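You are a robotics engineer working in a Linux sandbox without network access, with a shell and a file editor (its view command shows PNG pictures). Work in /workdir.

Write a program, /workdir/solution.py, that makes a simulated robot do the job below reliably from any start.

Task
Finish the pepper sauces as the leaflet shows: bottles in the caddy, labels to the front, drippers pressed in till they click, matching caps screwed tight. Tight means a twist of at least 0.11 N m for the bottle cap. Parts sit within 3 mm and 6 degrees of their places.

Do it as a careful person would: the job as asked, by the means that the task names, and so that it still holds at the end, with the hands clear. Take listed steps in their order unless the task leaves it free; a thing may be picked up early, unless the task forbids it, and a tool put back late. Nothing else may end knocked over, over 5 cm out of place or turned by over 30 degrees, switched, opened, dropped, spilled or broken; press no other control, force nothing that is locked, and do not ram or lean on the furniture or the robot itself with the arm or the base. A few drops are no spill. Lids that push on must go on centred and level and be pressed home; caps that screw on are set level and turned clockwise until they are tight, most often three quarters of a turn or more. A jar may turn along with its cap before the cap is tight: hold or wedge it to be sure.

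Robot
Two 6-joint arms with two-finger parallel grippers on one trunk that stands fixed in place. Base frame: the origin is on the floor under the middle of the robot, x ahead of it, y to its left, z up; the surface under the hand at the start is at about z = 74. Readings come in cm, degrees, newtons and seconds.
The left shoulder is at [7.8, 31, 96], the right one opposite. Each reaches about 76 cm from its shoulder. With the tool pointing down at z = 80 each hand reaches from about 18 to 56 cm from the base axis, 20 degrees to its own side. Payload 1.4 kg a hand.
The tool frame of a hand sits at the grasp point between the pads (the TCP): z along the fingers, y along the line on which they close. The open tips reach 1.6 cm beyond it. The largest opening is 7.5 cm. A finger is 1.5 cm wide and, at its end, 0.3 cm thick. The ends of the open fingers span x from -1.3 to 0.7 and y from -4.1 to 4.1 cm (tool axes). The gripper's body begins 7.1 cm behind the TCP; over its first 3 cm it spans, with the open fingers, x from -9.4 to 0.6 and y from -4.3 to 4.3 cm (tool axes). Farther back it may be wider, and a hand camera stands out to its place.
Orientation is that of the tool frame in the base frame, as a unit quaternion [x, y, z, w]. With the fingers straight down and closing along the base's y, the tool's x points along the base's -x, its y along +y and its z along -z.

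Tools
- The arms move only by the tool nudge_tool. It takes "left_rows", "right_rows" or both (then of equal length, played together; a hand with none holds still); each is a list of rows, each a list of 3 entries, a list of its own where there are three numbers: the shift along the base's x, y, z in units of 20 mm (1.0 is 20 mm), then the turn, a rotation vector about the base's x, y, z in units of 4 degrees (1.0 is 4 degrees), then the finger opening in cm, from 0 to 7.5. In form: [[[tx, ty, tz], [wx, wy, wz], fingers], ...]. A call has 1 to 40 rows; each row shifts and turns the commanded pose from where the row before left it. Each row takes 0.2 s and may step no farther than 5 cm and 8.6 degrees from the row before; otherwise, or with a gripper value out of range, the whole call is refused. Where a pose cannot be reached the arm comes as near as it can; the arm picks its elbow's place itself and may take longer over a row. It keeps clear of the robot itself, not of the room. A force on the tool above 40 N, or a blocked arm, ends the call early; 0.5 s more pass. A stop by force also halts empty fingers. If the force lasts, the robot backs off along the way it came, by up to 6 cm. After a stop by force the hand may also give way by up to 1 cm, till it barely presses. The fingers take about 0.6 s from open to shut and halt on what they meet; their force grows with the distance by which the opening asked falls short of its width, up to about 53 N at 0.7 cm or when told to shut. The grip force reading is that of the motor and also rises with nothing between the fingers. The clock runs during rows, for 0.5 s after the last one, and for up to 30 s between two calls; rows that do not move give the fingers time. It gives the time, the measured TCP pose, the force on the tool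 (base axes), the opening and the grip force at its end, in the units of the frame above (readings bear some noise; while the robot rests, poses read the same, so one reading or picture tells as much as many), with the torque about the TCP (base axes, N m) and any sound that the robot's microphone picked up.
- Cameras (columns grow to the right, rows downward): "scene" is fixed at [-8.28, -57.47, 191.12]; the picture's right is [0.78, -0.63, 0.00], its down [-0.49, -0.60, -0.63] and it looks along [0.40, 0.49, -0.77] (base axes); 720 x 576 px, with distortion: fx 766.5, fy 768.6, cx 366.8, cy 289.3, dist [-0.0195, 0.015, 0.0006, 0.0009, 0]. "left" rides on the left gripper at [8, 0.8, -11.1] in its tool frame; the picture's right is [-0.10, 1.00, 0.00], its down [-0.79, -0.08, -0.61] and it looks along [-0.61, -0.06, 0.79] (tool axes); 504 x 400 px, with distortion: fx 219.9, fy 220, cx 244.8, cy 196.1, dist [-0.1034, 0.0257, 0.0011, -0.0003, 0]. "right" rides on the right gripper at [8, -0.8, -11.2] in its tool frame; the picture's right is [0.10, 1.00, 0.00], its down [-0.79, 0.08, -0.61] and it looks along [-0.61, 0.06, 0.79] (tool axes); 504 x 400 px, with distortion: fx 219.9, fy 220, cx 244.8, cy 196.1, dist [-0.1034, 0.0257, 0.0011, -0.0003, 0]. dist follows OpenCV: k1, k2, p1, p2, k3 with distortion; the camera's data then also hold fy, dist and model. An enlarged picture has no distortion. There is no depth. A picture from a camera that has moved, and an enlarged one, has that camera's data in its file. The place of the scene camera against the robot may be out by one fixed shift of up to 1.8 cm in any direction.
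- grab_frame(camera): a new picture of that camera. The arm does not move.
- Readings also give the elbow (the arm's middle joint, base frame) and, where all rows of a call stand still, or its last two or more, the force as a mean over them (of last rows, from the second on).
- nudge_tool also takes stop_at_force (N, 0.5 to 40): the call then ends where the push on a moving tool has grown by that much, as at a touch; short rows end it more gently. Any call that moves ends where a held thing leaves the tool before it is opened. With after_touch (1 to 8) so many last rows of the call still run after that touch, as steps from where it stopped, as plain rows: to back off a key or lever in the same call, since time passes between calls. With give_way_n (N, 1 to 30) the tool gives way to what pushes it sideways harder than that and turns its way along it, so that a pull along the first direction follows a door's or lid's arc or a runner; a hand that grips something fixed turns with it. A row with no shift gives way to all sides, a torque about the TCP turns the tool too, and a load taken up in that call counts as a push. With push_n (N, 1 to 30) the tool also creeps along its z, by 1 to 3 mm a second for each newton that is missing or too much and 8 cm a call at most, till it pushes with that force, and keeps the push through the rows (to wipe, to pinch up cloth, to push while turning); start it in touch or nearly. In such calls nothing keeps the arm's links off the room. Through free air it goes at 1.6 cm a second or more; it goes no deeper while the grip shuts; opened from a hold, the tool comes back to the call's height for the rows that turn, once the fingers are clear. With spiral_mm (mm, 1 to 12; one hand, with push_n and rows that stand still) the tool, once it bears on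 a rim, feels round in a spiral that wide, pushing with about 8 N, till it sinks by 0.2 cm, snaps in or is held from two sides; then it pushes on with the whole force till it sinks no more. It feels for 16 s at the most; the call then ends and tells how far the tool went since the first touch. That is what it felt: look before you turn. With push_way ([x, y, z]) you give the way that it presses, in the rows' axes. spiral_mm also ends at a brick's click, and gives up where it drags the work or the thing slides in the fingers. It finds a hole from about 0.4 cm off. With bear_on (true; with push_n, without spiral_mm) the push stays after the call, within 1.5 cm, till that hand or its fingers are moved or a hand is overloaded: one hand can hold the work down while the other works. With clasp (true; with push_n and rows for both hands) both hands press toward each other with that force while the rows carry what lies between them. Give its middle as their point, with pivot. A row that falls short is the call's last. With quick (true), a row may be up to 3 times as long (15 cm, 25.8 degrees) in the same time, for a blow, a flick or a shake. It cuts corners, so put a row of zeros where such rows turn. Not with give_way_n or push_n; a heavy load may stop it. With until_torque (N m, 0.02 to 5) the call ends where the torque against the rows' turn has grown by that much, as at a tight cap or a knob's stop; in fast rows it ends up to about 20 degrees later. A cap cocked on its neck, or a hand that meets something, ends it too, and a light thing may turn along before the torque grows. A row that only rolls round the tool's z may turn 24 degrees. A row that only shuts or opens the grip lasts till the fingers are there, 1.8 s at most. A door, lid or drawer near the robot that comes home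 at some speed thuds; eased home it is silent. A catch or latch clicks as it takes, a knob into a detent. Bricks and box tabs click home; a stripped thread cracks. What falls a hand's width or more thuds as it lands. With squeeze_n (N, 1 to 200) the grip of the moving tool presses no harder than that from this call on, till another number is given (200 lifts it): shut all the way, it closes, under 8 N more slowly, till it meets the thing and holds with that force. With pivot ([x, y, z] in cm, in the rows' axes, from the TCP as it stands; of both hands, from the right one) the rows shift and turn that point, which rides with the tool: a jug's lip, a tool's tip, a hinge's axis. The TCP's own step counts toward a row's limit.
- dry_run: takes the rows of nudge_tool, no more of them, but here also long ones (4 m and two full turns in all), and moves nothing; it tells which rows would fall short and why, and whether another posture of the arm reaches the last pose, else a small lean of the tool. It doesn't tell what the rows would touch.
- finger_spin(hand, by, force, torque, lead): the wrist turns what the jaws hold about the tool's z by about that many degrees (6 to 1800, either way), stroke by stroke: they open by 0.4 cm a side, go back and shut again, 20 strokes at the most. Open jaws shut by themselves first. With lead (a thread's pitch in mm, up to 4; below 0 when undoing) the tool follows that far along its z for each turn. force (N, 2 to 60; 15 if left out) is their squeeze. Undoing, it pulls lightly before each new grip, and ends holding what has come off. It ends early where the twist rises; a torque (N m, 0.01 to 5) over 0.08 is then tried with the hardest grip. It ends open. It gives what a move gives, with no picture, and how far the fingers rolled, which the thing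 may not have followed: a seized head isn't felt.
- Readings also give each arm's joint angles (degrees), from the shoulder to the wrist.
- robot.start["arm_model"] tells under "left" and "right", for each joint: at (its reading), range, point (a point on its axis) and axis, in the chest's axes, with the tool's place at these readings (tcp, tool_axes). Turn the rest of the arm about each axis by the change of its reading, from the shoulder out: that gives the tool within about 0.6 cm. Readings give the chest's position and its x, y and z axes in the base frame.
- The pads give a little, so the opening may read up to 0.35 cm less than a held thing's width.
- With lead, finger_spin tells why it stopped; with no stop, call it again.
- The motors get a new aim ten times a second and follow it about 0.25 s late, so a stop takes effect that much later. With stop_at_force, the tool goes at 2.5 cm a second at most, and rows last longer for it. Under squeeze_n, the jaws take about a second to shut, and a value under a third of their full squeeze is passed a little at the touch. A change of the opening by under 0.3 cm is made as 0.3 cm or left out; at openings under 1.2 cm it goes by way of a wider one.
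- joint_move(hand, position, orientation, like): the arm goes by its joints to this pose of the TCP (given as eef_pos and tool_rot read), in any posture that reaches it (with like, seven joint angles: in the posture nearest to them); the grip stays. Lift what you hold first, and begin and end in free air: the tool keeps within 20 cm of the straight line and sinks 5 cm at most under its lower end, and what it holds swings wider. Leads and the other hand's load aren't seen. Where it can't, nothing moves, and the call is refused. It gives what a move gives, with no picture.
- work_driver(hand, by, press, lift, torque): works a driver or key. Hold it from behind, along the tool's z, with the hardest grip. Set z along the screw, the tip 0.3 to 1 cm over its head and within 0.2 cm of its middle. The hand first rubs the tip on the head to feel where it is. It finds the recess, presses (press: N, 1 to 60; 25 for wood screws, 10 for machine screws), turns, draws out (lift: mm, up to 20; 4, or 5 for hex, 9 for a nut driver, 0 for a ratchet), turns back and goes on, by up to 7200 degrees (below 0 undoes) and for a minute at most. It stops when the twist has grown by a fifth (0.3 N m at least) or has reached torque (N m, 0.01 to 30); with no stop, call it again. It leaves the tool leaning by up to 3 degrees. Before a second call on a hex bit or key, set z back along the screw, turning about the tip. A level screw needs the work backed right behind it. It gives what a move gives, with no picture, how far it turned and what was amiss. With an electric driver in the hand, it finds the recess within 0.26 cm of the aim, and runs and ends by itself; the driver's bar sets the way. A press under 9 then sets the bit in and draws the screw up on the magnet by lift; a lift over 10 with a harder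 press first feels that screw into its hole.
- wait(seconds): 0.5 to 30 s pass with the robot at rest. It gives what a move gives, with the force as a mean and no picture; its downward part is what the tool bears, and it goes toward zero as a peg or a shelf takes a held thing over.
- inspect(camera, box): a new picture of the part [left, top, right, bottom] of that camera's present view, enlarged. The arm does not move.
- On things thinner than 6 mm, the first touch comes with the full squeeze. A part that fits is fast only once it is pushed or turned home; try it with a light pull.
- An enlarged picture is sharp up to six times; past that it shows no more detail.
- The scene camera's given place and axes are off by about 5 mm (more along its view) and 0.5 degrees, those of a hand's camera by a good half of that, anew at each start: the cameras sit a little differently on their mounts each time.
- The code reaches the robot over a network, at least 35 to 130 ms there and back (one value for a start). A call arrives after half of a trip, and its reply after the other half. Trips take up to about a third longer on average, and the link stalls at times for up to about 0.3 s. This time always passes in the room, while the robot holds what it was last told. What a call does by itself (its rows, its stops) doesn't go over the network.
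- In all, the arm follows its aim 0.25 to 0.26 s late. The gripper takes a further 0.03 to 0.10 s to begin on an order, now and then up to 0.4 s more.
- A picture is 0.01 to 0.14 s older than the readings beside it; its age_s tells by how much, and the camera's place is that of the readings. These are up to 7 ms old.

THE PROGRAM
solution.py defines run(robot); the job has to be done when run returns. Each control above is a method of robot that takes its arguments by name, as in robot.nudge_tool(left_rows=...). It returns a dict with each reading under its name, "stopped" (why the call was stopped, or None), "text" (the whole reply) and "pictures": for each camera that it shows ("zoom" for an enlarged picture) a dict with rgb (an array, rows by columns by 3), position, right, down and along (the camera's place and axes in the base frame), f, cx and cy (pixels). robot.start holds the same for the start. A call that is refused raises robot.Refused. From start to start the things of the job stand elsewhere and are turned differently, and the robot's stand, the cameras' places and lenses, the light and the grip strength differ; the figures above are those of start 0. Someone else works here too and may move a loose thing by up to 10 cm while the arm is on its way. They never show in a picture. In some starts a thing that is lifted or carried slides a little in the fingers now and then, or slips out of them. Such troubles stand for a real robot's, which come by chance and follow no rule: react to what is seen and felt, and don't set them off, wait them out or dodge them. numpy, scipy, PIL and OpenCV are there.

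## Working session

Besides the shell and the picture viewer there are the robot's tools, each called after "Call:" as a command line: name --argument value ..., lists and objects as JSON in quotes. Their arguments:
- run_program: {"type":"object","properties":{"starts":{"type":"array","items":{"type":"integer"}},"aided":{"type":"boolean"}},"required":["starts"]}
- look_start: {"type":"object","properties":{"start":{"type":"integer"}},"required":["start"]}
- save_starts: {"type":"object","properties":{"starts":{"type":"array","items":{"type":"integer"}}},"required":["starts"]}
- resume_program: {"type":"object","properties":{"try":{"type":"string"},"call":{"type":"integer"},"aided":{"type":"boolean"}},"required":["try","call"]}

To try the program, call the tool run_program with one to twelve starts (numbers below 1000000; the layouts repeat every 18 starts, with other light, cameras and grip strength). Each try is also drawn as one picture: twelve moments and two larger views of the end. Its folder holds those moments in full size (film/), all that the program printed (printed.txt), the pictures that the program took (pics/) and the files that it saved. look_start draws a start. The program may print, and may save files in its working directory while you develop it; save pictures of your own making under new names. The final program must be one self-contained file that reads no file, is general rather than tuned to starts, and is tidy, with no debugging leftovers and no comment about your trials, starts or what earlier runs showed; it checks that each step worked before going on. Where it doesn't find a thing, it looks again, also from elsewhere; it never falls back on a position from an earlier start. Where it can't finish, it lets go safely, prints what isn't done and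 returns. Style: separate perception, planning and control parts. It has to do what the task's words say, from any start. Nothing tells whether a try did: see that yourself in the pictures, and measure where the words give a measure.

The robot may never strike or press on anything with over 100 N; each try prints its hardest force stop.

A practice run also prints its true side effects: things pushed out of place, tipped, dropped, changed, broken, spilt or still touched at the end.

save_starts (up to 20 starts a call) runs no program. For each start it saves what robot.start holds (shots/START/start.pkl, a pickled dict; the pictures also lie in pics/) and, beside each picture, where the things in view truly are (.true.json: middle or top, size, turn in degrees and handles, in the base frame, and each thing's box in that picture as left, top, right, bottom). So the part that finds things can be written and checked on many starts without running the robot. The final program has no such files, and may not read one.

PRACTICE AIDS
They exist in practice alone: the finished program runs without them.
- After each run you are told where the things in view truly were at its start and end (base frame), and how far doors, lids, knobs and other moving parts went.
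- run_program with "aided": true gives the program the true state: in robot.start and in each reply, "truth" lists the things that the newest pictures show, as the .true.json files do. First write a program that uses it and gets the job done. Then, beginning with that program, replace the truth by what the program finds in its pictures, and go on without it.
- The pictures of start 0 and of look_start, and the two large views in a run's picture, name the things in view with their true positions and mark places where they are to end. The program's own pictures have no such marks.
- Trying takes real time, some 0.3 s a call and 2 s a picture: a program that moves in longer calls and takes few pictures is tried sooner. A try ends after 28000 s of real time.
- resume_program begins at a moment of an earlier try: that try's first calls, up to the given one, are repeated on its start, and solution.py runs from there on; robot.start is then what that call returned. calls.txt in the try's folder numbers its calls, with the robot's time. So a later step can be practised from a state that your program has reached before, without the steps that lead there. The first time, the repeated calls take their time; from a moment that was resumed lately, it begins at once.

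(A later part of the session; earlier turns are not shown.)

```bash
cd /workdir/dev; ls; cat build.sh ed.py trace.py off.py lg.sh pl.sh
```

```text
al.py
all.py
an10.py
an11.py
an12.py
an13.py
an14.py
an2.py
an3.py
an4.py
an5.py
an6.py
an7.py
an8.py
an9.py
build.sh
cad.pkl
cal.py
capon.py
col.py
d11.py
d114.py
dbg.py
dfit.py
dfit2.py
dr.py
dsel.pkl
dz.py
e1.py
e10.py
e11.py
e12.py
e13.py
e14.py
e15.py
e16.py
e17.py
e2.py
e3.py
e4.py
e5.py
e6.py
e7.py
e8.py
e9.py
ed.py
ed1.py
ed2.py
edge.pkl
ent.py
exp_drop.py
exp_mount.py
exp_press.py
exp_push.py
exp_spiral.py
fing.py
fit0.py
g1.py
g2.py
geo.py
kin.py
lay.pkl
lay.py
lg.sh
mini.py
mos.py
nfit.py
nsel.pkl
off.py
pl.sh
plan.py
plat.py
reach.py
rel.py
res.py
src
src_old1
src_old2
src_old3
src_old4
src_old5
src_old6
src_old7
stats.py
t1.py
t_me.py
trace.py
xlib.py
#!/bin/bash
cd /workdir/dev
if [ "$1" = final ]; then cat src/*.py > ../solution.py; else cat src/*.py trace.py "$@" > ../solution.py; fi
python3 -m py_compile ../solution.py && wc -l ../solution.py
def sub(path,old,new,count=1):
    p='/workdir/dev/'+(path if '/' in path or path.endswith('.py') else 'src/'+path+'.py'); s=open(p).read()
    assert old in s,('missing',path,old[:60]); open(p,'w').write(s.replace(old,new) if count==0 else s.replace(old,new,count))
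def between(path,a,b,new):
    p='/workdir/dev/'+(path if path.endswith('.py') else 'src/'+path+'.py'); s=open(p).read()
    i=s.index(a); j=s.index(b,i+1) if b else len(s); open(p,'w').write(s[:i]+new+s[j:])


# ---- development tracing (not part of the final program) ----
import time as _time; _t0=_time.time()
import pickle as _pk, collections as _co, traceback as _tb, builtins as _bi
from PIL import Image as _Im
np.set_printoptions(precision=2,suppress=True,linewidth=200)
_log=open('log.txt','w'); _S=dict(n=0,calls=0,clock=0,job=None,text='',truth={},force=None); _ring=_co.deque(maxlen=10)
def LOG(*a): _bi.print('[%d %.0f]'%(_S['calls'],_time.time()-_t0),*a,file=_log,flush=True)
_said=set()
def print(*a):
    LOG('PRINT',*a); t=' '.join(str(x) for x in a)[:110]
    if t not in _said and len(_said)<5: _said.add(t); _bi.print(t)
def _draw(view,shape,frame,others,name):
    im=view.rgb.copy()
    im[cv2.morphologyEx(view.blind,cv2.MORPH_GRADIENT,np.ones((2,2),np.uint8))>0]=(90,90,255)
    for p in view.project(apply(frame,visible_edges(view,shape,frame,others)[0])): cv2.circle(im,(int(round(p[0])),int(round(p[1]))),0,(0,255,255),-1)
    cv2.putText(im,name,(4,14),0,0.5,(255,255,255),1); return im
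def _dump():
    while _ring:
        n,view,shape,guess,fit,others,wood,vf=_ring.popleft(); view.frame=vf
        nm=[k for k,v in globals().items() if v is shape]
        _Im.fromarray(_draw(view,shape,fit.frame,others,'%d sh%.2f'%(n,fit.share))).save('v%04d.jpg'%n,quality=90)
        _pk.dump(dict(rgb=cv2.imencode('.png',view.rgb)[1],f=view.f,centre=view.centre,frame=view.frame,blind=cv2.imencode('.png',view.blind)[1],wood=wood,T=fit.frame,guess=guess,shape=nm,others=[([k for k,v in globals().items() if v is s],f) for s,f in others]),open('k%04d.pkl'%n,'wb'))
_last={}
_fe=fit_edges
def fit_edges(view,shape,guess,slack,others=(),*a,**k):
    f=_fe(view,shape,guess,slack,others,*a,**k); _last.update(view=view,shape=shape,guess=guess,fit=f,others=others); return f
def _note(arm,view,shape,guess,fit,others):
    _S['n']+=1; _ring.append((_S['n'],view,shape,guess,fit,others,arm.wood if arm else None,view.frame))
    if ALL: _dump()
ALL=False
_ex=Scene.examine
def _examine(self,view,thing,guess,*a):
    f=_ex(self,view,thing,guess,*a); arm=min(_S['job'].arms,key=lambda a:norm(place_of(a.pose@a.mount)-view.eye))
    _note(arm,view,thing.shape,guess,f,self.around(thing,f.frame))
    LOG('  v%d examine'%_S['n'],arm.side[0],thing.name,'r%.1f sc %.2f sh %.2f n %d'%(a[0],f.score,f.share,f.count),'at',place_of(f.frame),'moved',place_of(f.frame-guess),'yaw %.1f tilt %.1f'%(yaw_of(f.frame),tilt_of(f.frame)),'err',arm.error.round(1))
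    return f
Scene.examine=_examine
_cu=Crew.close_up
for _n in ('track_held','track_standing'):
    def _mk(f):
        def g(*a): r=f(*a); _last['fit']=r; return r
        return g
    setattr(Scene,_n,_mk(getattr(Scene,_n)))
def _close(self,arm,thing,*a,**k):
    g=thing.pose; ok=_cu(self,arm,thing,*a,**k); f=_last['fit']; _note(arm,_last['view'],_last['shape'],g,f,_last['others'])
    held=thing.carrier is arm
    LOG('  v%d close'%_S['n'],thing.name,'held' if held else '',ok,'sh %.2f n %d'%(f.share,f.count),'moved',place_of(f.frame-g),'turn',turn_of(f.frame@inv(g)).round(1),'tilt %.1f'%tilt_of(f.frame),'local',place_of(thing.local))
    return ok
Crew.close_up=_close
_tk=Arm.take
def _take(self,reply):
    _tk(self,reply); _S['clock']=reply['clock']; _S['force']=np.array(reply[self.side+'_force'])
    ex=[l[:140] for l in reply['text'].split('\n') if 'heard' in l]
    if reply['stopped'] or ex: LOG('    reply',(reply['stopped'] or '')[:70],ex,'force',_S['force'],'width',self.width)
Arm.take=_take
def _wrap(cls,name,show=lambda self,r,*a,**k:'',before=False):
    f=getattr(cls,name)
    def g(self,*a,**k):
        if before: LOG(name,*[getattr(x,'name',getattr(x,'side',x if isinstance(x,str) else '')) for x in a])
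        r=f(self,*a,**k); s=show(self,r,*a,**k)
        if s: LOG('   ',name,s)
        return r
    setattr(cls,name,g)
def _hp(T): return '%s h%.0f t%.0f'%(place_of(T).round(1),wrap(heading_of(T)),tilt_of(T))
for _n in 'survey put_caddy_back set_bottle set_dripper set_cap tighten pick put_down slide read_front visit find_again insert check_seated finish'.split(): _wrap(Job,_n,before=True)
_wrap(Crew,'travel',lambda s,r,arm,T:arm.side[0]+' '+_hp(T)+' miss %s'%arm.miss(T,np.zeros(3))[:3])
_wrap(Arm,'settle',lambda s,r,T,point=(0,0,0),**k:'' if r else 'missed %s'%s.miss(T,np.array(point,float)))
_wrap(Arm,'grip',lambda s,r,*a:'%s -> %.2f at %s'%(a,r,_hp(s.pose)))
_wrap(Arm,'sweep',lambda s,r,T,*a,**k:'%d %s miss %s F %s'%(r[0][-1],' '.join('%.0f'%(100*t) for t in r[1]),s.miss(T[r[0][-1]],np.zeros(3)),_S['force']))
_wrap(Job,'tighten',lambda s,r,c:'TURNED %.0f'%c.turned)
_wrap(Planner,'shove',lambda s,r,A,T,tol,ig:tol!=0.45 and 'from %s %.0f goal %s %.0f '%(place_of(s.scene.caddy.pose),yaw_of(s.scene.caddy.pose),place_of(T),yaw_of(T))+(r and '%s %s by %s %.0f'%(r[0].side,_hp(s.scene.caddy.pose@r[2]),place_of(r[3][-1]),yaw_of(r[3][-1])) or 'none'))
_sk=Arm.sink
def _sink(s,d,p):
    z=s.pose[2,3]; c=_S['calls']; _sk(s,d,p); LOG('    SINK %s want %.2f got %.2f calls %d F %s'%(s.load.name,d,z-s.pose[2,3],_S['calls']-c,s.force))
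Arm.sink=_sink
_pr=Arm.press
def _press(s,p):
    T=s.pose; c=_S['calls']; r=_pr(s,p); LOG('    PRESS',r,'calls',_S['calls']-c,'F',s.force,'moved',-s.miss(T,p),'t%.0f'%tilt_of(T)); return r
Arm.press=_press
_wrap(Arm,'push',lambda s,r,T:'miss %s F %s'%(s.miss(T[-1],FINGERTIP*UP),s.force))
_hv=Job.hover
def _hover(s,arm,holder,entry,h,a):
    c=_S['calls']; r=_hv(s,arm,holder,entry,h,a); th=arm.load; d=apply(th.pose,th.shape.bottom)-apply(holder.pose@entry,th.shape.bottom); w=arm.arc(apply(th.local,th.shape.bottom))
    LOG('    HOVER %s h%.2f %s calls %d at entry %s z %.2f tilt %.1f'%(th.name,h,r,_S['calls']-c,((d+w*d[2])@about_z(heading_of(arm.pose)))[:2],d[2],tilt_of(th.pose))); return r
Job.hover=_hover
_he=Job.has_entered
def _ent(th,holder,entry):
    r=_he(th,holder,entry); LOG('    ENTERED',th.name,r,place_of(th.pose-holder.pose@entry),'tilt %.1f'%tilt_of(th.pose))
    if not r: _dump()
    return r
Job.has_entered=staticmethod(_ent)
_wrap(Arm,'calibrate',lambda s,r:'%s %s %s'%(s.side,r,place_of(s.mount-s.given_mount)))
_wrap(Scene,'read_faces',lambda s,r,v,t:str(t.faces))
_wrap(Job,'survey',lambda s,r:'edge %.1f'%s.scene.near_edge)
_wrap(Planner,'grasp',lambda s,r,t,*a:r and '%.1f %s %s'%(r[0],r[1].side,_hp(t.pose@r[2])))
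_wrap(Planner,'stroke',lambda s,r,t:r and '%s t%.0f %.0f %.0f'%(r[0].side,r[1],r[2][0],r[2][-1]))
_wrap(Planner,'slide_grip',lambda s,r,T:'to %s %.0f strain %.1f '%(place_of(T),yaw_of(T),s.strain(T))+(r and '%s %s'%(r[0].side,_hp(s.scene.caddy.pose@r[2])) or 'none'))
_rec=Job.recover
def _recover(self,t): LOG('RECOVER',t,''.join(_tb.format_list(_tb.extract_tb(t.__traceback__)[1:])).count('\n') and [f.name+':%d'%f.lineno for f in _tb.extract_tb(t.__traceback__) if f.name!='g']); _dump(); return _rec(self,t)
Job.recover=_recover
_ji=Job.__init__
def _init(self,robot):
    _S['job']=self
    class P:
        start=robot.start; Refused=robot.Refused
        def __getattr__(_,n):
            def call(**k):
                _S['calls']+=1; return getattr(robot,n)(**k)
            return call
    _ji(self,P())
Job.__init__=_init
_run=run
def run(robot):
    try: _run(robot)
    except Exception:
        LOG(_tb.format_exc()); _dump(); raise
    finally: _bi.print('wall %.0f cpu %.0f fits %d'%(_time.time()-_t0,_time.process_time(),_S['n']))
import glob,pickle,sys,re
exec(''.join(open(f).read() for f in sorted(glob.glob('/workdir/dev/src/*.py'))))
from PIL import Image
np.set_printoptions(precision=2,suppress=True,linewidth=200)
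def load(p):
    k=pickle.load(open(p,'rb'))
    if k['rgb'].ndim<3: k['rgb']=cv2.imdecode(k['rgb'],-1); k['blind']=cv2.imdecode(k['blind'],-1)
    v=View(dict(rgb=k['rgb'],f=k['f'],cx=k['centre'][0],cy=k['centre'][1]),k['frame'],k.get('wood',USUAL_WOOD)); v.blind=k['blind']
    if 'shape' in k:
        nm=lambda n:globals()[[x for x in n if x.isupper()][0]]
        k['shape']=nm(k['shape']); k['others']=[(nm(n),f) for n,f in k['others']]
    return v,k
def draw(view,shape,frame,others=()):
    im=view.rgb.copy()
    for p in view.project(apply(frame,visible_edges(view,shape,frame,others)[0])): cv2.circle(im,(int(round(p[0])),int(round(p[1]))),0,(0,255,255),-1)
    return im
#!/bin/bash
# key lines of a run's log
grep -v " examine \| close \|read_faces\| travel \|^\[[0-9]* [0-9]*s\] visit\| roll \| lower \|calibrate.*False" $1/log.txt | cut -c1-${2:-170}
#!/bin/bash
cd /workdir/dev; A=("$@"); H=$(( (${#A[@]}+1)/2 ))
(OMP_NUM_THREADS=1 python3 plan.py ${A[@]:0:$H} > /tmp/p0.txt 2>&1 & OMP_NUM_THREADS=1 python3 plan.py ${A[@]:$H} > /tmp/p1.txt 2>&1; wait); cat /tmp/p0.txt /tmp/p1.txt
```

```bash
cd /workdir; ls runs | tail -30; ls runs/033_start120 | head -30; ls runs/033_start120 | wc -l; cat dev/exp_drop.py; cat dev/res.py; df -h /workdir | tail -1
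```

```text
027_start115
027_start116
027_start117
027_start118
027_start119
028_start118
029_start113
030_start115
031_start109
032_start110
033_start120
033_start121
033_start122
033_start123
033_start124
033_start125
033_start126
033_start127
033_start128
033_start130
033_start131
034_start121
034_start127
035_start127
036_start10
036_start13
036_start15
036_start24
036_start27
036_start4
calls.txt
film
film.png
k0080.pkl
k0081.pkl
k0082.pkl
k0083.pkl
k0084.pkl
k0085.pkl
k0086.pkl
k0087.pkl
k0088.pkl
k0089.pkl
k0090.pkl
k0091.pkl
k0092.pkl
k0093.pkl
k0100.pkl
k0101.pkl
k0102.pkl
k0103.pkl
k0104.pkl
k0105.pkl
k0106.pkl
k0107.pkl
k0108.pkl
k0109.pkl
k0110.pkl
k0111.pkl
k0112.pkl
217
def run(robot):
    TR={}
    class Rb:
        start=robot.start; Refused=robot.Refused
        def __getattr__(_,n):
            def call(**k):
                r=getattr(robot,n)(**k)
                if r.get('truth') is not None: TR['t']=r['truth']
                return r
            return call
    j=Job(Rb()); j.survey(); sc=j.scene; rng=np.random.default_rng(int(abs(robot.start['left_eef_pos'][0])*100)); cnt=[0]
    def save(tag,arm,view):
        cnt[0]+=1
        _pk.dump(dict(rgb=cv2.imencode('.png',view.rgb)[1],f=view.f,centre=view.centre,frame=view.frame,blind=cv2.imencode('.png',view.blind)[1],wood=arm.wood,truth=TR.get('t'),lean=arm.lean_doubt,
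                      known={t.name:t.pose for t in sc.things if t.known}),open('%s%02d.pkl'%(tag,cnt[0]),'wb'))
        _Im.fromarray(view.rgb).save('%s%02d.jpg'%(tag,cnt[0]),quality=90)
    things=[*sc.drippers,*sc.caps.values(),min(sc.bottles.values(),key=j.planner.remoteness)]
    for th in things:
        try:
            c=j.planner.grasp(th,sc.caddy,None); arm=c[1]; j.pick(arm,th,c[2])
            spot=place_of(j.planner.free_spots(arm,CADDY if th.shape is BOTTLE else REST,th.pose,1)[0])
            T=hand_pose(spot+(14 if th.shape is BOTTLE else rng.uniform(7,16))*UP,arm.kinematics.radial(spot),40 if th.shape is BOTTLE else rng.uniform(-15,40))
            j.move(arm,T); arm.grip(7); arm.load=None; th.put(upright(spot))
            LOG('DROPPED',th.name,_hp(arm.pose))
        except Trouble as e: LOG('T',e); j.recover(e)
    for th in things: th.forget()
    seen={}
    for arm in j.arms:
        arm.opening=OPEN
        for place,heading,tilt in STANDS[:3]:
            j.move(arm,hand_pose(np.multiply(place,[1,arm.outward,1]),heading*arm.outward,tilt)); save('w',arm,arm.view())
            for t in TR['t']:
                LOG(t) if not seen else 0
                c=t.get('centre',t.get('middle'))
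                if c is not None and (t['name'] in('dripper','bottle cap') or 'sauce bottle' in t['name'] and c[2]<78): seen[(t['name'],round(c[0]),round(c[1]))]=c
    for (name,_,_),c in seen.items():
        LOG('FOUND',name,c)
        if c[2]<70: continue
        th=Thing(name,{'dripper':DRIPPER,'bottle cap':CAP}.get(name,CAP),'x'); th.put(upright(c,0,TABLE-0.5)); tried=[]
        for k in range(2):
            try:
                cost,tool,arm=min([(*j.planner.vantage(a,th,False,tried),a) for a in j.arms],key=lambda v:v[0]+apart(v[2].pose,th.pose)/20)
                j.move(arm,tool); v=arm.view(apply(th.pose,th.shape.corners),9 if 'sauce' in name else 3); tried.append(v.eye); TR['t']=[dict(name=name,centre=c)]; save('c',arm,v)
            except Trouble as e: LOG('T',e)

_Arm=Arm
class Arm(_Arm):
    def __init__(self,robot,side):
        if 'arm_model' not in robot.start or side not in robot.start.get('pictures',{}):
            now=dict(robot.start)
            s0=_pk.load(open('/workdir/shots/16/start.pkl','rb'))
            robot.start=s0; _Arm.__init__(self,robot,side); self.take(robot.wait(seconds=.5)); self.lead=np.zeros(6)
        else: _Arm.__init__(self,robot,side)
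        self.take(robot.wait(seconds=.5)); self.lead=np.zeros(6)
/dev/vda        252G  6.1G   76G   8% /
```

```bash
cd /workdir; grep -n "ENTERED\|examine . caddy\|RECOVER\|set_bottle" runs/033_start120/log.txt | sed -n 14,70p | cut -c1-190
```

```text
126:[123 225]     ENTERED red bottle True [ 0.01 -0.11  1.77] tilt 1.8
129:[129 239]   v52 examine r caddy r0.6 sc 1.00 sh 0.95 n 534 at [42.99 -5.89 74.12] moved [0.04 0.1  0.11] yaw 102.1 tilt 0.1 err [-0.8  1.3 -1.1  0.5 -0.1  0. ]
133:[130 240] set_bottle green
149:[145 279]   v58 examine l caddy r3.0 sc 0.59 sh 0.79 n 173 at [42.56 -6.81 74.32] moved [-0.42 -0.89  0.25] yaw 105.3 tilt 1.0 err [-1.3  0.2  1.   0.5  0.4  0.3]
152:[148 285]   v60 examine l caddy r0.6 sc 0.57 sh 0.84 n 208 at [42.68 -6.7  74.35] moved [-0.   -0.11  0.13] yaw 105.7 tilt 0.7 err [-1.2  0.3  1.1  0.6  0.6  0.3]
156:[154 296]   v62 examine l caddy r0.6 sc 0.59 sh 0.85 n 212 at [42.83 -6.51 74.21] moved [0.16 0.12 0.01] yaw 105.8 tilt 0.3 err [-1.   0.5  1.2  0.6  0.6  0.1]
160:[160 309]   v64 examine l caddy r0.6 sc 0.57 sh 0.85 n 211 at [42.78 -6.51 74.15] moved [-0.02 -0.    0.04] yaw 105.5 tilt 0.3 err [-1.   0.6  1.3  0.5  0.6  0. ]
164:[164 318]   v66 examine l caddy r0.6 sc 0.57 sh 0.85 n 205 at [42.88 -6.46 74.12] moved [0.09 0.02 0.03] yaw 105.7 tilt 0.2 err [-0.9  0.6  1.3  0.5  0.6 -0. ]
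169:[171 331]   v68 examine l caddy r0.6 sc 0.56 sh 0.85 n 198 at [42.8  -6.46 74.  ] moved [-0.05 -0.01 -0.07] yaw 105.6 tilt 0.2 err [-0.9  0.7  1.3  0.5  0.6 -0.1]
171:[171 331]     ENTERED green bottle True [-0.11  0.16  2.01] tilt 2.9
174:[177 345]   v70 examine l caddy r0.6 sc 0.68 sh 0.88 n 342 at [42.96 -6.32 74.05] moved [0.15 0.14 0.05] yaw 105.7 tilt 0.2 err [-0.8  0.7  1.3  0.5  0.6 -0.1]
178:[178 346] set_bottle yellow
199:[199 405]   v77 examine l caddy r3.0 sc 0.65 sh 0.94 n 120 at [42.09 -6.79 74.31] moved [-0.85 -0.47  0.29] yaw 105.3 tilt 0.5 err [-1.7  0.6  1.2  0.5  0.6  0.2]
202:[203 415]   v79 examine l caddy r0.6 sc 0.73 sh 0.92 n 164 at [42.23 -6.68 74.34] moved [0.02 0.07 0.1 ] yaw 105.6 tilt 0.5 err [-1.7  0.6  1.3  0.5  0.7  0.2]
206:[208 425]   v81 examine l caddy r0.6 sc 0.80 sh 0.97 n 146 at [42.29 -6.59 74.25] moved [0.09 0.09 0.03] yaw 105.5 tilt 0.5 err [-1.7  0.6  1.3  0.5  0.7  0.1]
211:[220 447]   v83 examine l caddy r0.6 sc 0.79 sh 0.97 n 145 at [42.3  -6.53 74.19] moved [0.04 0.07 0.02] yaw 105.6 tilt 0.3 err [-1.7  0.6  1.2  0.5  0.6 -0. ]
216:[232 470]   v85 examine l caddy r0.6 sc 0.80 sh 0.97 n 132 at [42.5  -7.25 74.14] moved [ 0.19 -0.71  0.02] yaw 105.6 tilt 0.2 err [-1.7  0.6  1.2  0.5  0.6 -0.1]
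220:[238 485]   v87 examine l caddy r0.6 sc 0.77 sh 1.00 n 118 at [42.64 -8.11 74.15] moved [ 0.17 -0.97  0.06] yaw 105.6 tilt 0.2 err [-1.7  0.7  1.2  0.5  0.7 -0.1]
225:[250 509]   v89 examine l caddy r0.6 sc 0.79 sh 0.99 n 90 at [42.78 -8.44 74.06] moved [ 0.17 -0.46 -0.04] yaw 105.6 tilt 0.6 err [-1.6  0.7  1.2  0.5  0.8 -0.2]
227:[250 509]     ENTERED yellow bottle False [-0.27  1.42  3.  ] tilt 0.5
230:[264 539]   v91 examine l caddy r0.6 sc 0.75 sh 0.96 n 119 at [42.9  -8.95 74.13] moved [ 0.11 -0.56  0.09] yaw 105.7 tilt 0.1 err [-1.6  0.7  1.2  0.5  0.9 -0.2]
235:[277 572]   v93 examine l caddy r0.6 sc 0.76 sh 0.97 n 111 at [43.02 -9.5  74.1 ] moved [ 0.13 -0.63  0.01] yaw 105.7 tilt 0.2 err [-1.6  0.8  1.2  0.4  1.  -0.2]
239:[277 572] RECOVER a pose is out of the left arm's reach ['attempt:2000', 'set_bottle:1884', 'insert:1856', '<genexpr>:1856', '_hover:2127', 'hover:1836', 'reach:1407', 'line:1358', 'run:
240:[282 584] set_bottle yellow
260:[307 656]   v99 examine r caddy r3.0 sc 0.97 sh 0.82 n 127 at [43.15 -9.29 73.88] moved [ 0.16  0.13 -0.18] yaw 102.4 tilt 0.2 err [-1.1  1.4 -1.6  0.4 -0.1  0.1]
263:[310 664]   v101 examine r caddy r0.6 sc 0.99 sh 0.82 n 115 at [42.92 -8.55 73.94] moved [-0.2   0.75  0.03] yaw 102.7 tilt 0.9 err [-1.1  1.4 -1.6  0.4 -0.2  0.1]
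267:[314 677]   v103 examine r caddy r0.6 sc 0.99 sh 0.93 n 99 at [42.88 -8.33 74.1 ] moved [-0.03  0.31  0.15] yaw 102.6 tilt 0.2 err [-1.1  1.5 -1.6  0.4 -0.2  0.2]
271:[319 687]   v105 examine r caddy r0.6 sc 0.98 sh 0.92 n 122 at [42.92 -8.51 74.05] moved [ 0.04 -0.14 -0.02] yaw 102.7 tilt 0.5 err [-1.2  1.5 -1.6  0.4 -0.3  0.1]
275:[323 695]   v107 examine r caddy r0.6 sc 0.99 sh 0.91 n 128 at [42.98 -8.54 74.08] moved [ 0.08 -0.04  0.04] yaw 102.6 tilt 0.5 err [-1.2  1.5 -1.6  0.4 -0.3  0.1]
280:[332 714]   v109 examine r caddy r0.6 sc 0.99 sh 0.93 n 113 at [42.85 -8.5  73.96] moved [-0.1   0.04 -0.09] yaw 102.5 tilt 0.5 err [-1.2  1.5 -1.6  0.4 -0.3  0.1]
282:[332 714]     ENTERED yellow bottle False [ 0.12 -0.2   2.98] tilt 1.8
284:[337 725]   v111 examine r caddy r0.6 sc 0.98 sh 0.89 n 132 at [42.91 -8.67 73.93] moved [ 0.03 -0.16 -0.04] yaw 102.6 tilt 0.3 err [-1.2  1.5 -1.6  0.4 -0.3  0.1]
288:[341 734]   v113 examine r caddy r0.6 sc 0.99 sh 0.93 n 115 at [42.95 -8.59 73.95] moved [0.05 0.07 0.  ] yaw 102.5 tilt 0.9 err [-1.2  1.5 -1.6  0.4 -0.2  0.1]
293:[349 750]   v115 examine r caddy r0.6 sc 0.99 sh 0.92 n 111 at [42.86 -8.44 73.99] moved [-0.05  0.17  0.03] yaw 102.6 tilt 0.5 err [-1.2  1.5 -1.6  0.4 -0.2  0.1]
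295:[349 750]     ENTERED yellow bottle False [ 0.11 -0.19  2.97] tilt 1.6
297:[353 760]   v117 examine r caddy r0.6 sc 0.99 sh 0.97 n 98 at [42.93 -8.52 74.08] moved [ 0.08 -0.05  0.08] yaw 102.5 tilt 0.4 err [-1.2  1.6 -1.6  0.4 -0.3  0.1]
301:[358 771]   v119 examine r caddy r0.6 sc 0.98 sh 0.82 n 124 at [42.96 -8.82 74.09] moved [ 0.06 -0.31  0.04] yaw 102.5 tilt 0.3 err [-1.2  1.6 -1.6  0.4 -0.3  0.1]
305:[367 788]   v121 examine r caddy r0.6 sc 0.99 sh 0.86 n 122 at [42.94 -8.91 74.02] moved [-0.01 -0.11 -0.04] yaw 102.7 tilt 0.2 err [-1.2  1.6 -1.6  0.4 -0.2  0.1]
310:[376 808]   v123 examine r caddy r0.6 sc 0.99 sh 0.86 n 118 at [42.9  -8.78 73.95] moved [-0.05  0.13 -0.06] yaw 102.6 tilt 0.1 err [-1.2  1.6 -1.6  0.4 -0.2  0.1]
312:[376 808]     ENTERED yellow bottle False [0.01 0.18 3.02] tilt 0.9
315:[389 834]   v125 examine r caddy r0.6 sc 0.97 sh 0.89 n 120 at [42.98 -9.21 74.03] moved [ 0.07 -0.42  0.06] yaw 102.7 tilt 1.0 err [-1.2  1.6 -1.6  0.4 -0.2  0.1]
319:[393 843]   v127 examine r caddy r0.6 sc 0.98 sh 0.90 n 113 at [43.04 -9.11 73.98] moved [ 0.04  0.06 -0.04] yaw 102.7 tilt 0.0 err [-1.3  1.6 -1.6  0.4 -0.2  0.1]
323:[405 867]   v129 examine r caddy r0.6 sc 0.99 sh 0.92 n 122 at [42.98 -9.02 73.98] moved [-0.06  0.09 -0.01] yaw 102.6 tilt 0.2 err [-1.3  1.6 -1.6  0.4 -0.2  0.1]
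328:[414 886]   v131 examine r caddy r0.6 sc 0.99 sh 0.90 n 114 at [43.01 -9.12 73.98] moved [ 0.02 -0.1  -0.01] yaw 102.6 tilt 0.0 err [-1.2  1.6 -1.6  0.4 -0.2  0.1]
330:[414 886]     ENTERED yellow bottle False [0.12 0.2  3.03] tilt 1.3
332:[415 889] RECOVER the yellow bottle does not go into its place ['attempt:2000', 'set_bottle:1884', 'insert:1864']
333:[418 895] set_bottle yellow
336:[420 898]   v132 examine r caddy r3.0 sc 0.97 sh 0.92 n 115 at [43.08 -8.7  74.  ] moved [0.07 0.41 0.01] yaw 102.4 tilt 1.2 err [-1.2  1.6 -1.6  0.4 -0.2  0.1]
339:[424 907]   v134 examine r caddy r0.6 sc 0.98 sh 0.80 n 128 at [42.88 -8.58 73.92] moved [-0.15  0.16 -0.08] yaw 102.8 tilt 0.8 err [-1.2  1.6 -1.6  0.4 -0.2  0.1]
343:[427 914]   v136 examine r caddy r0.6 sc 0.99 sh 0.87 n 124 at [42.74 -8.28 73.94] moved [-0.13  0.32  0.  ] yaw 102.6 tilt 0.1 err [-1.2  1.6 -1.6  0.4 -0.2  0.1]
347:[432 925]   v138 examine r caddy r0.6 sc 0.99 sh 0.91 n 131 at [42.85 -8.37 74.03] moved [ 0.09 -0.06  0.07] yaw 102.7 tilt 1.2 err [-1.2  1.6 -1.6  0.5 -0.3  0.1]
352:[440 942]   v140 examine r caddy r0.6 sc 0.98 sh 0.88 n 112 at [42.81 -8.15 74.06] moved [0.01 0.22 0.04] yaw 102.8 tilt 1.4 err [-1.1  1.8 -1.6  0.5 -0.3  0.1]
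354:[440 942]     ENTERED yellow bottle False [ 0.15 -0.09  3.  ] tilt 1.6
356:[444 951]   v142 examine r caddy r0.6 sc 0.99 sh 0.89 n 131 at [42.81 -8.34 74.09] moved [ 0.05 -0.14  0.05] yaw 102.7 tilt 0.3 err [-1.2  1.9 -1.6  0.5 -0.3  0.1]
360:[448 958]   v144 examine r caddy r0.6 sc 0.98 sh 0.88 n 131 at [42.83 -8.5  73.94] moved [ 0.04 -0.16 -0.12] yaw 102.7 tilt 0.8 err [-1.2  1.9 -1.6  0.5 -0.3  0.1]
364:[451 965]   v146 examine r caddy r0.6 sc 0.99 sh 0.91 n 125 at [42.83 -8.54 73.93] moved [ 0.03 -0.08 -0.03] yaw 102.6 tilt 0.4 err [-1.1  1.9 -1.6  0.5 -0.3  0.1]
369:[460 984]   v148 examine r caddy r0.6 sc 0.99 sh 0.92 n 127 at [42.79 -8.29 74.03] moved [-0.03  0.24  0.07] yaw 102.7 tilt 0.6 err [-1.1  1.9 -1.6  0.5 -0.2  0.1]
```

```bash
cd /workdir; cat dev/mos.py dev/all.py; for d in runs/033_*; do echo $d $(ls $d/k*.pkl 2>/dev/null | wc -l); done; ls runs | cut -d_ -f1 | uniq -c | tail -14; for d in runs/02[0-9]_* ; do n=$(ls $d/k*.pkl 2>/dev/null | wc -l); [ $n -gt 100 ] && echo $d $n; done
```

```text
import sys,numpy as np
from PIL import Image
out=sys.argv[1];cols=int(sys.argv[2]);W=int(sys.argv[3]);fs=sys.argv[4:]
ims=[Image.open(f).convert('RGB') for f in fs]
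Hh=int(W*0.8)
rows=(len(ims)+cols-1)//cols
m=Image.new('RGB',(W*cols,Hh*rows))
for i,im in enumerate(ims):
    s=min(W/im.width,Hh/im.height)
    m.paste(im.resize((int(im.width*s),int(im.height*s)),Image.LANCZOS),((i%cols)*W,(i//cols)*Hh))
m.save(out)
ALL=True
runs/033_start120 105
runs/033_start121 62
runs/033_start122 420
runs/033_start123 10
runs/033_start124 0
runs/033_start125 0
runs/033_start126 0
runs/033_start127 29
runs/033_start128 151
runs/033_start130 0
runs/033_start131 10
      1 023
      1 024
      2 025
      5 026
     12 027
      1 028
      1 029
      1 030
      1 031
      1 032
     11 033
      2 034
      1 035
      6 036
runs/022_start19 101
runs/022_start22 127
runs/022_start25 106
runs/022_start31 127
runs/022_start33 123
runs/023_start16 137
runs/024_start16 252
runs/026_start38 204
runs/026_start40 233
runs/026_start70 119
runs/027_start109 174
runs/027_start110 179
runs/027_start113 113
runs/027_start116 107
```

```bash
cd /workdir/runs/033_start120; python3 ../../dev/mos.py /tmp/m.png 3 520 v0081.jpg v0083.jpg v0085.jpg v0089.jpg v0105.jpg v0125.jpg
```

```text
(no output)
```

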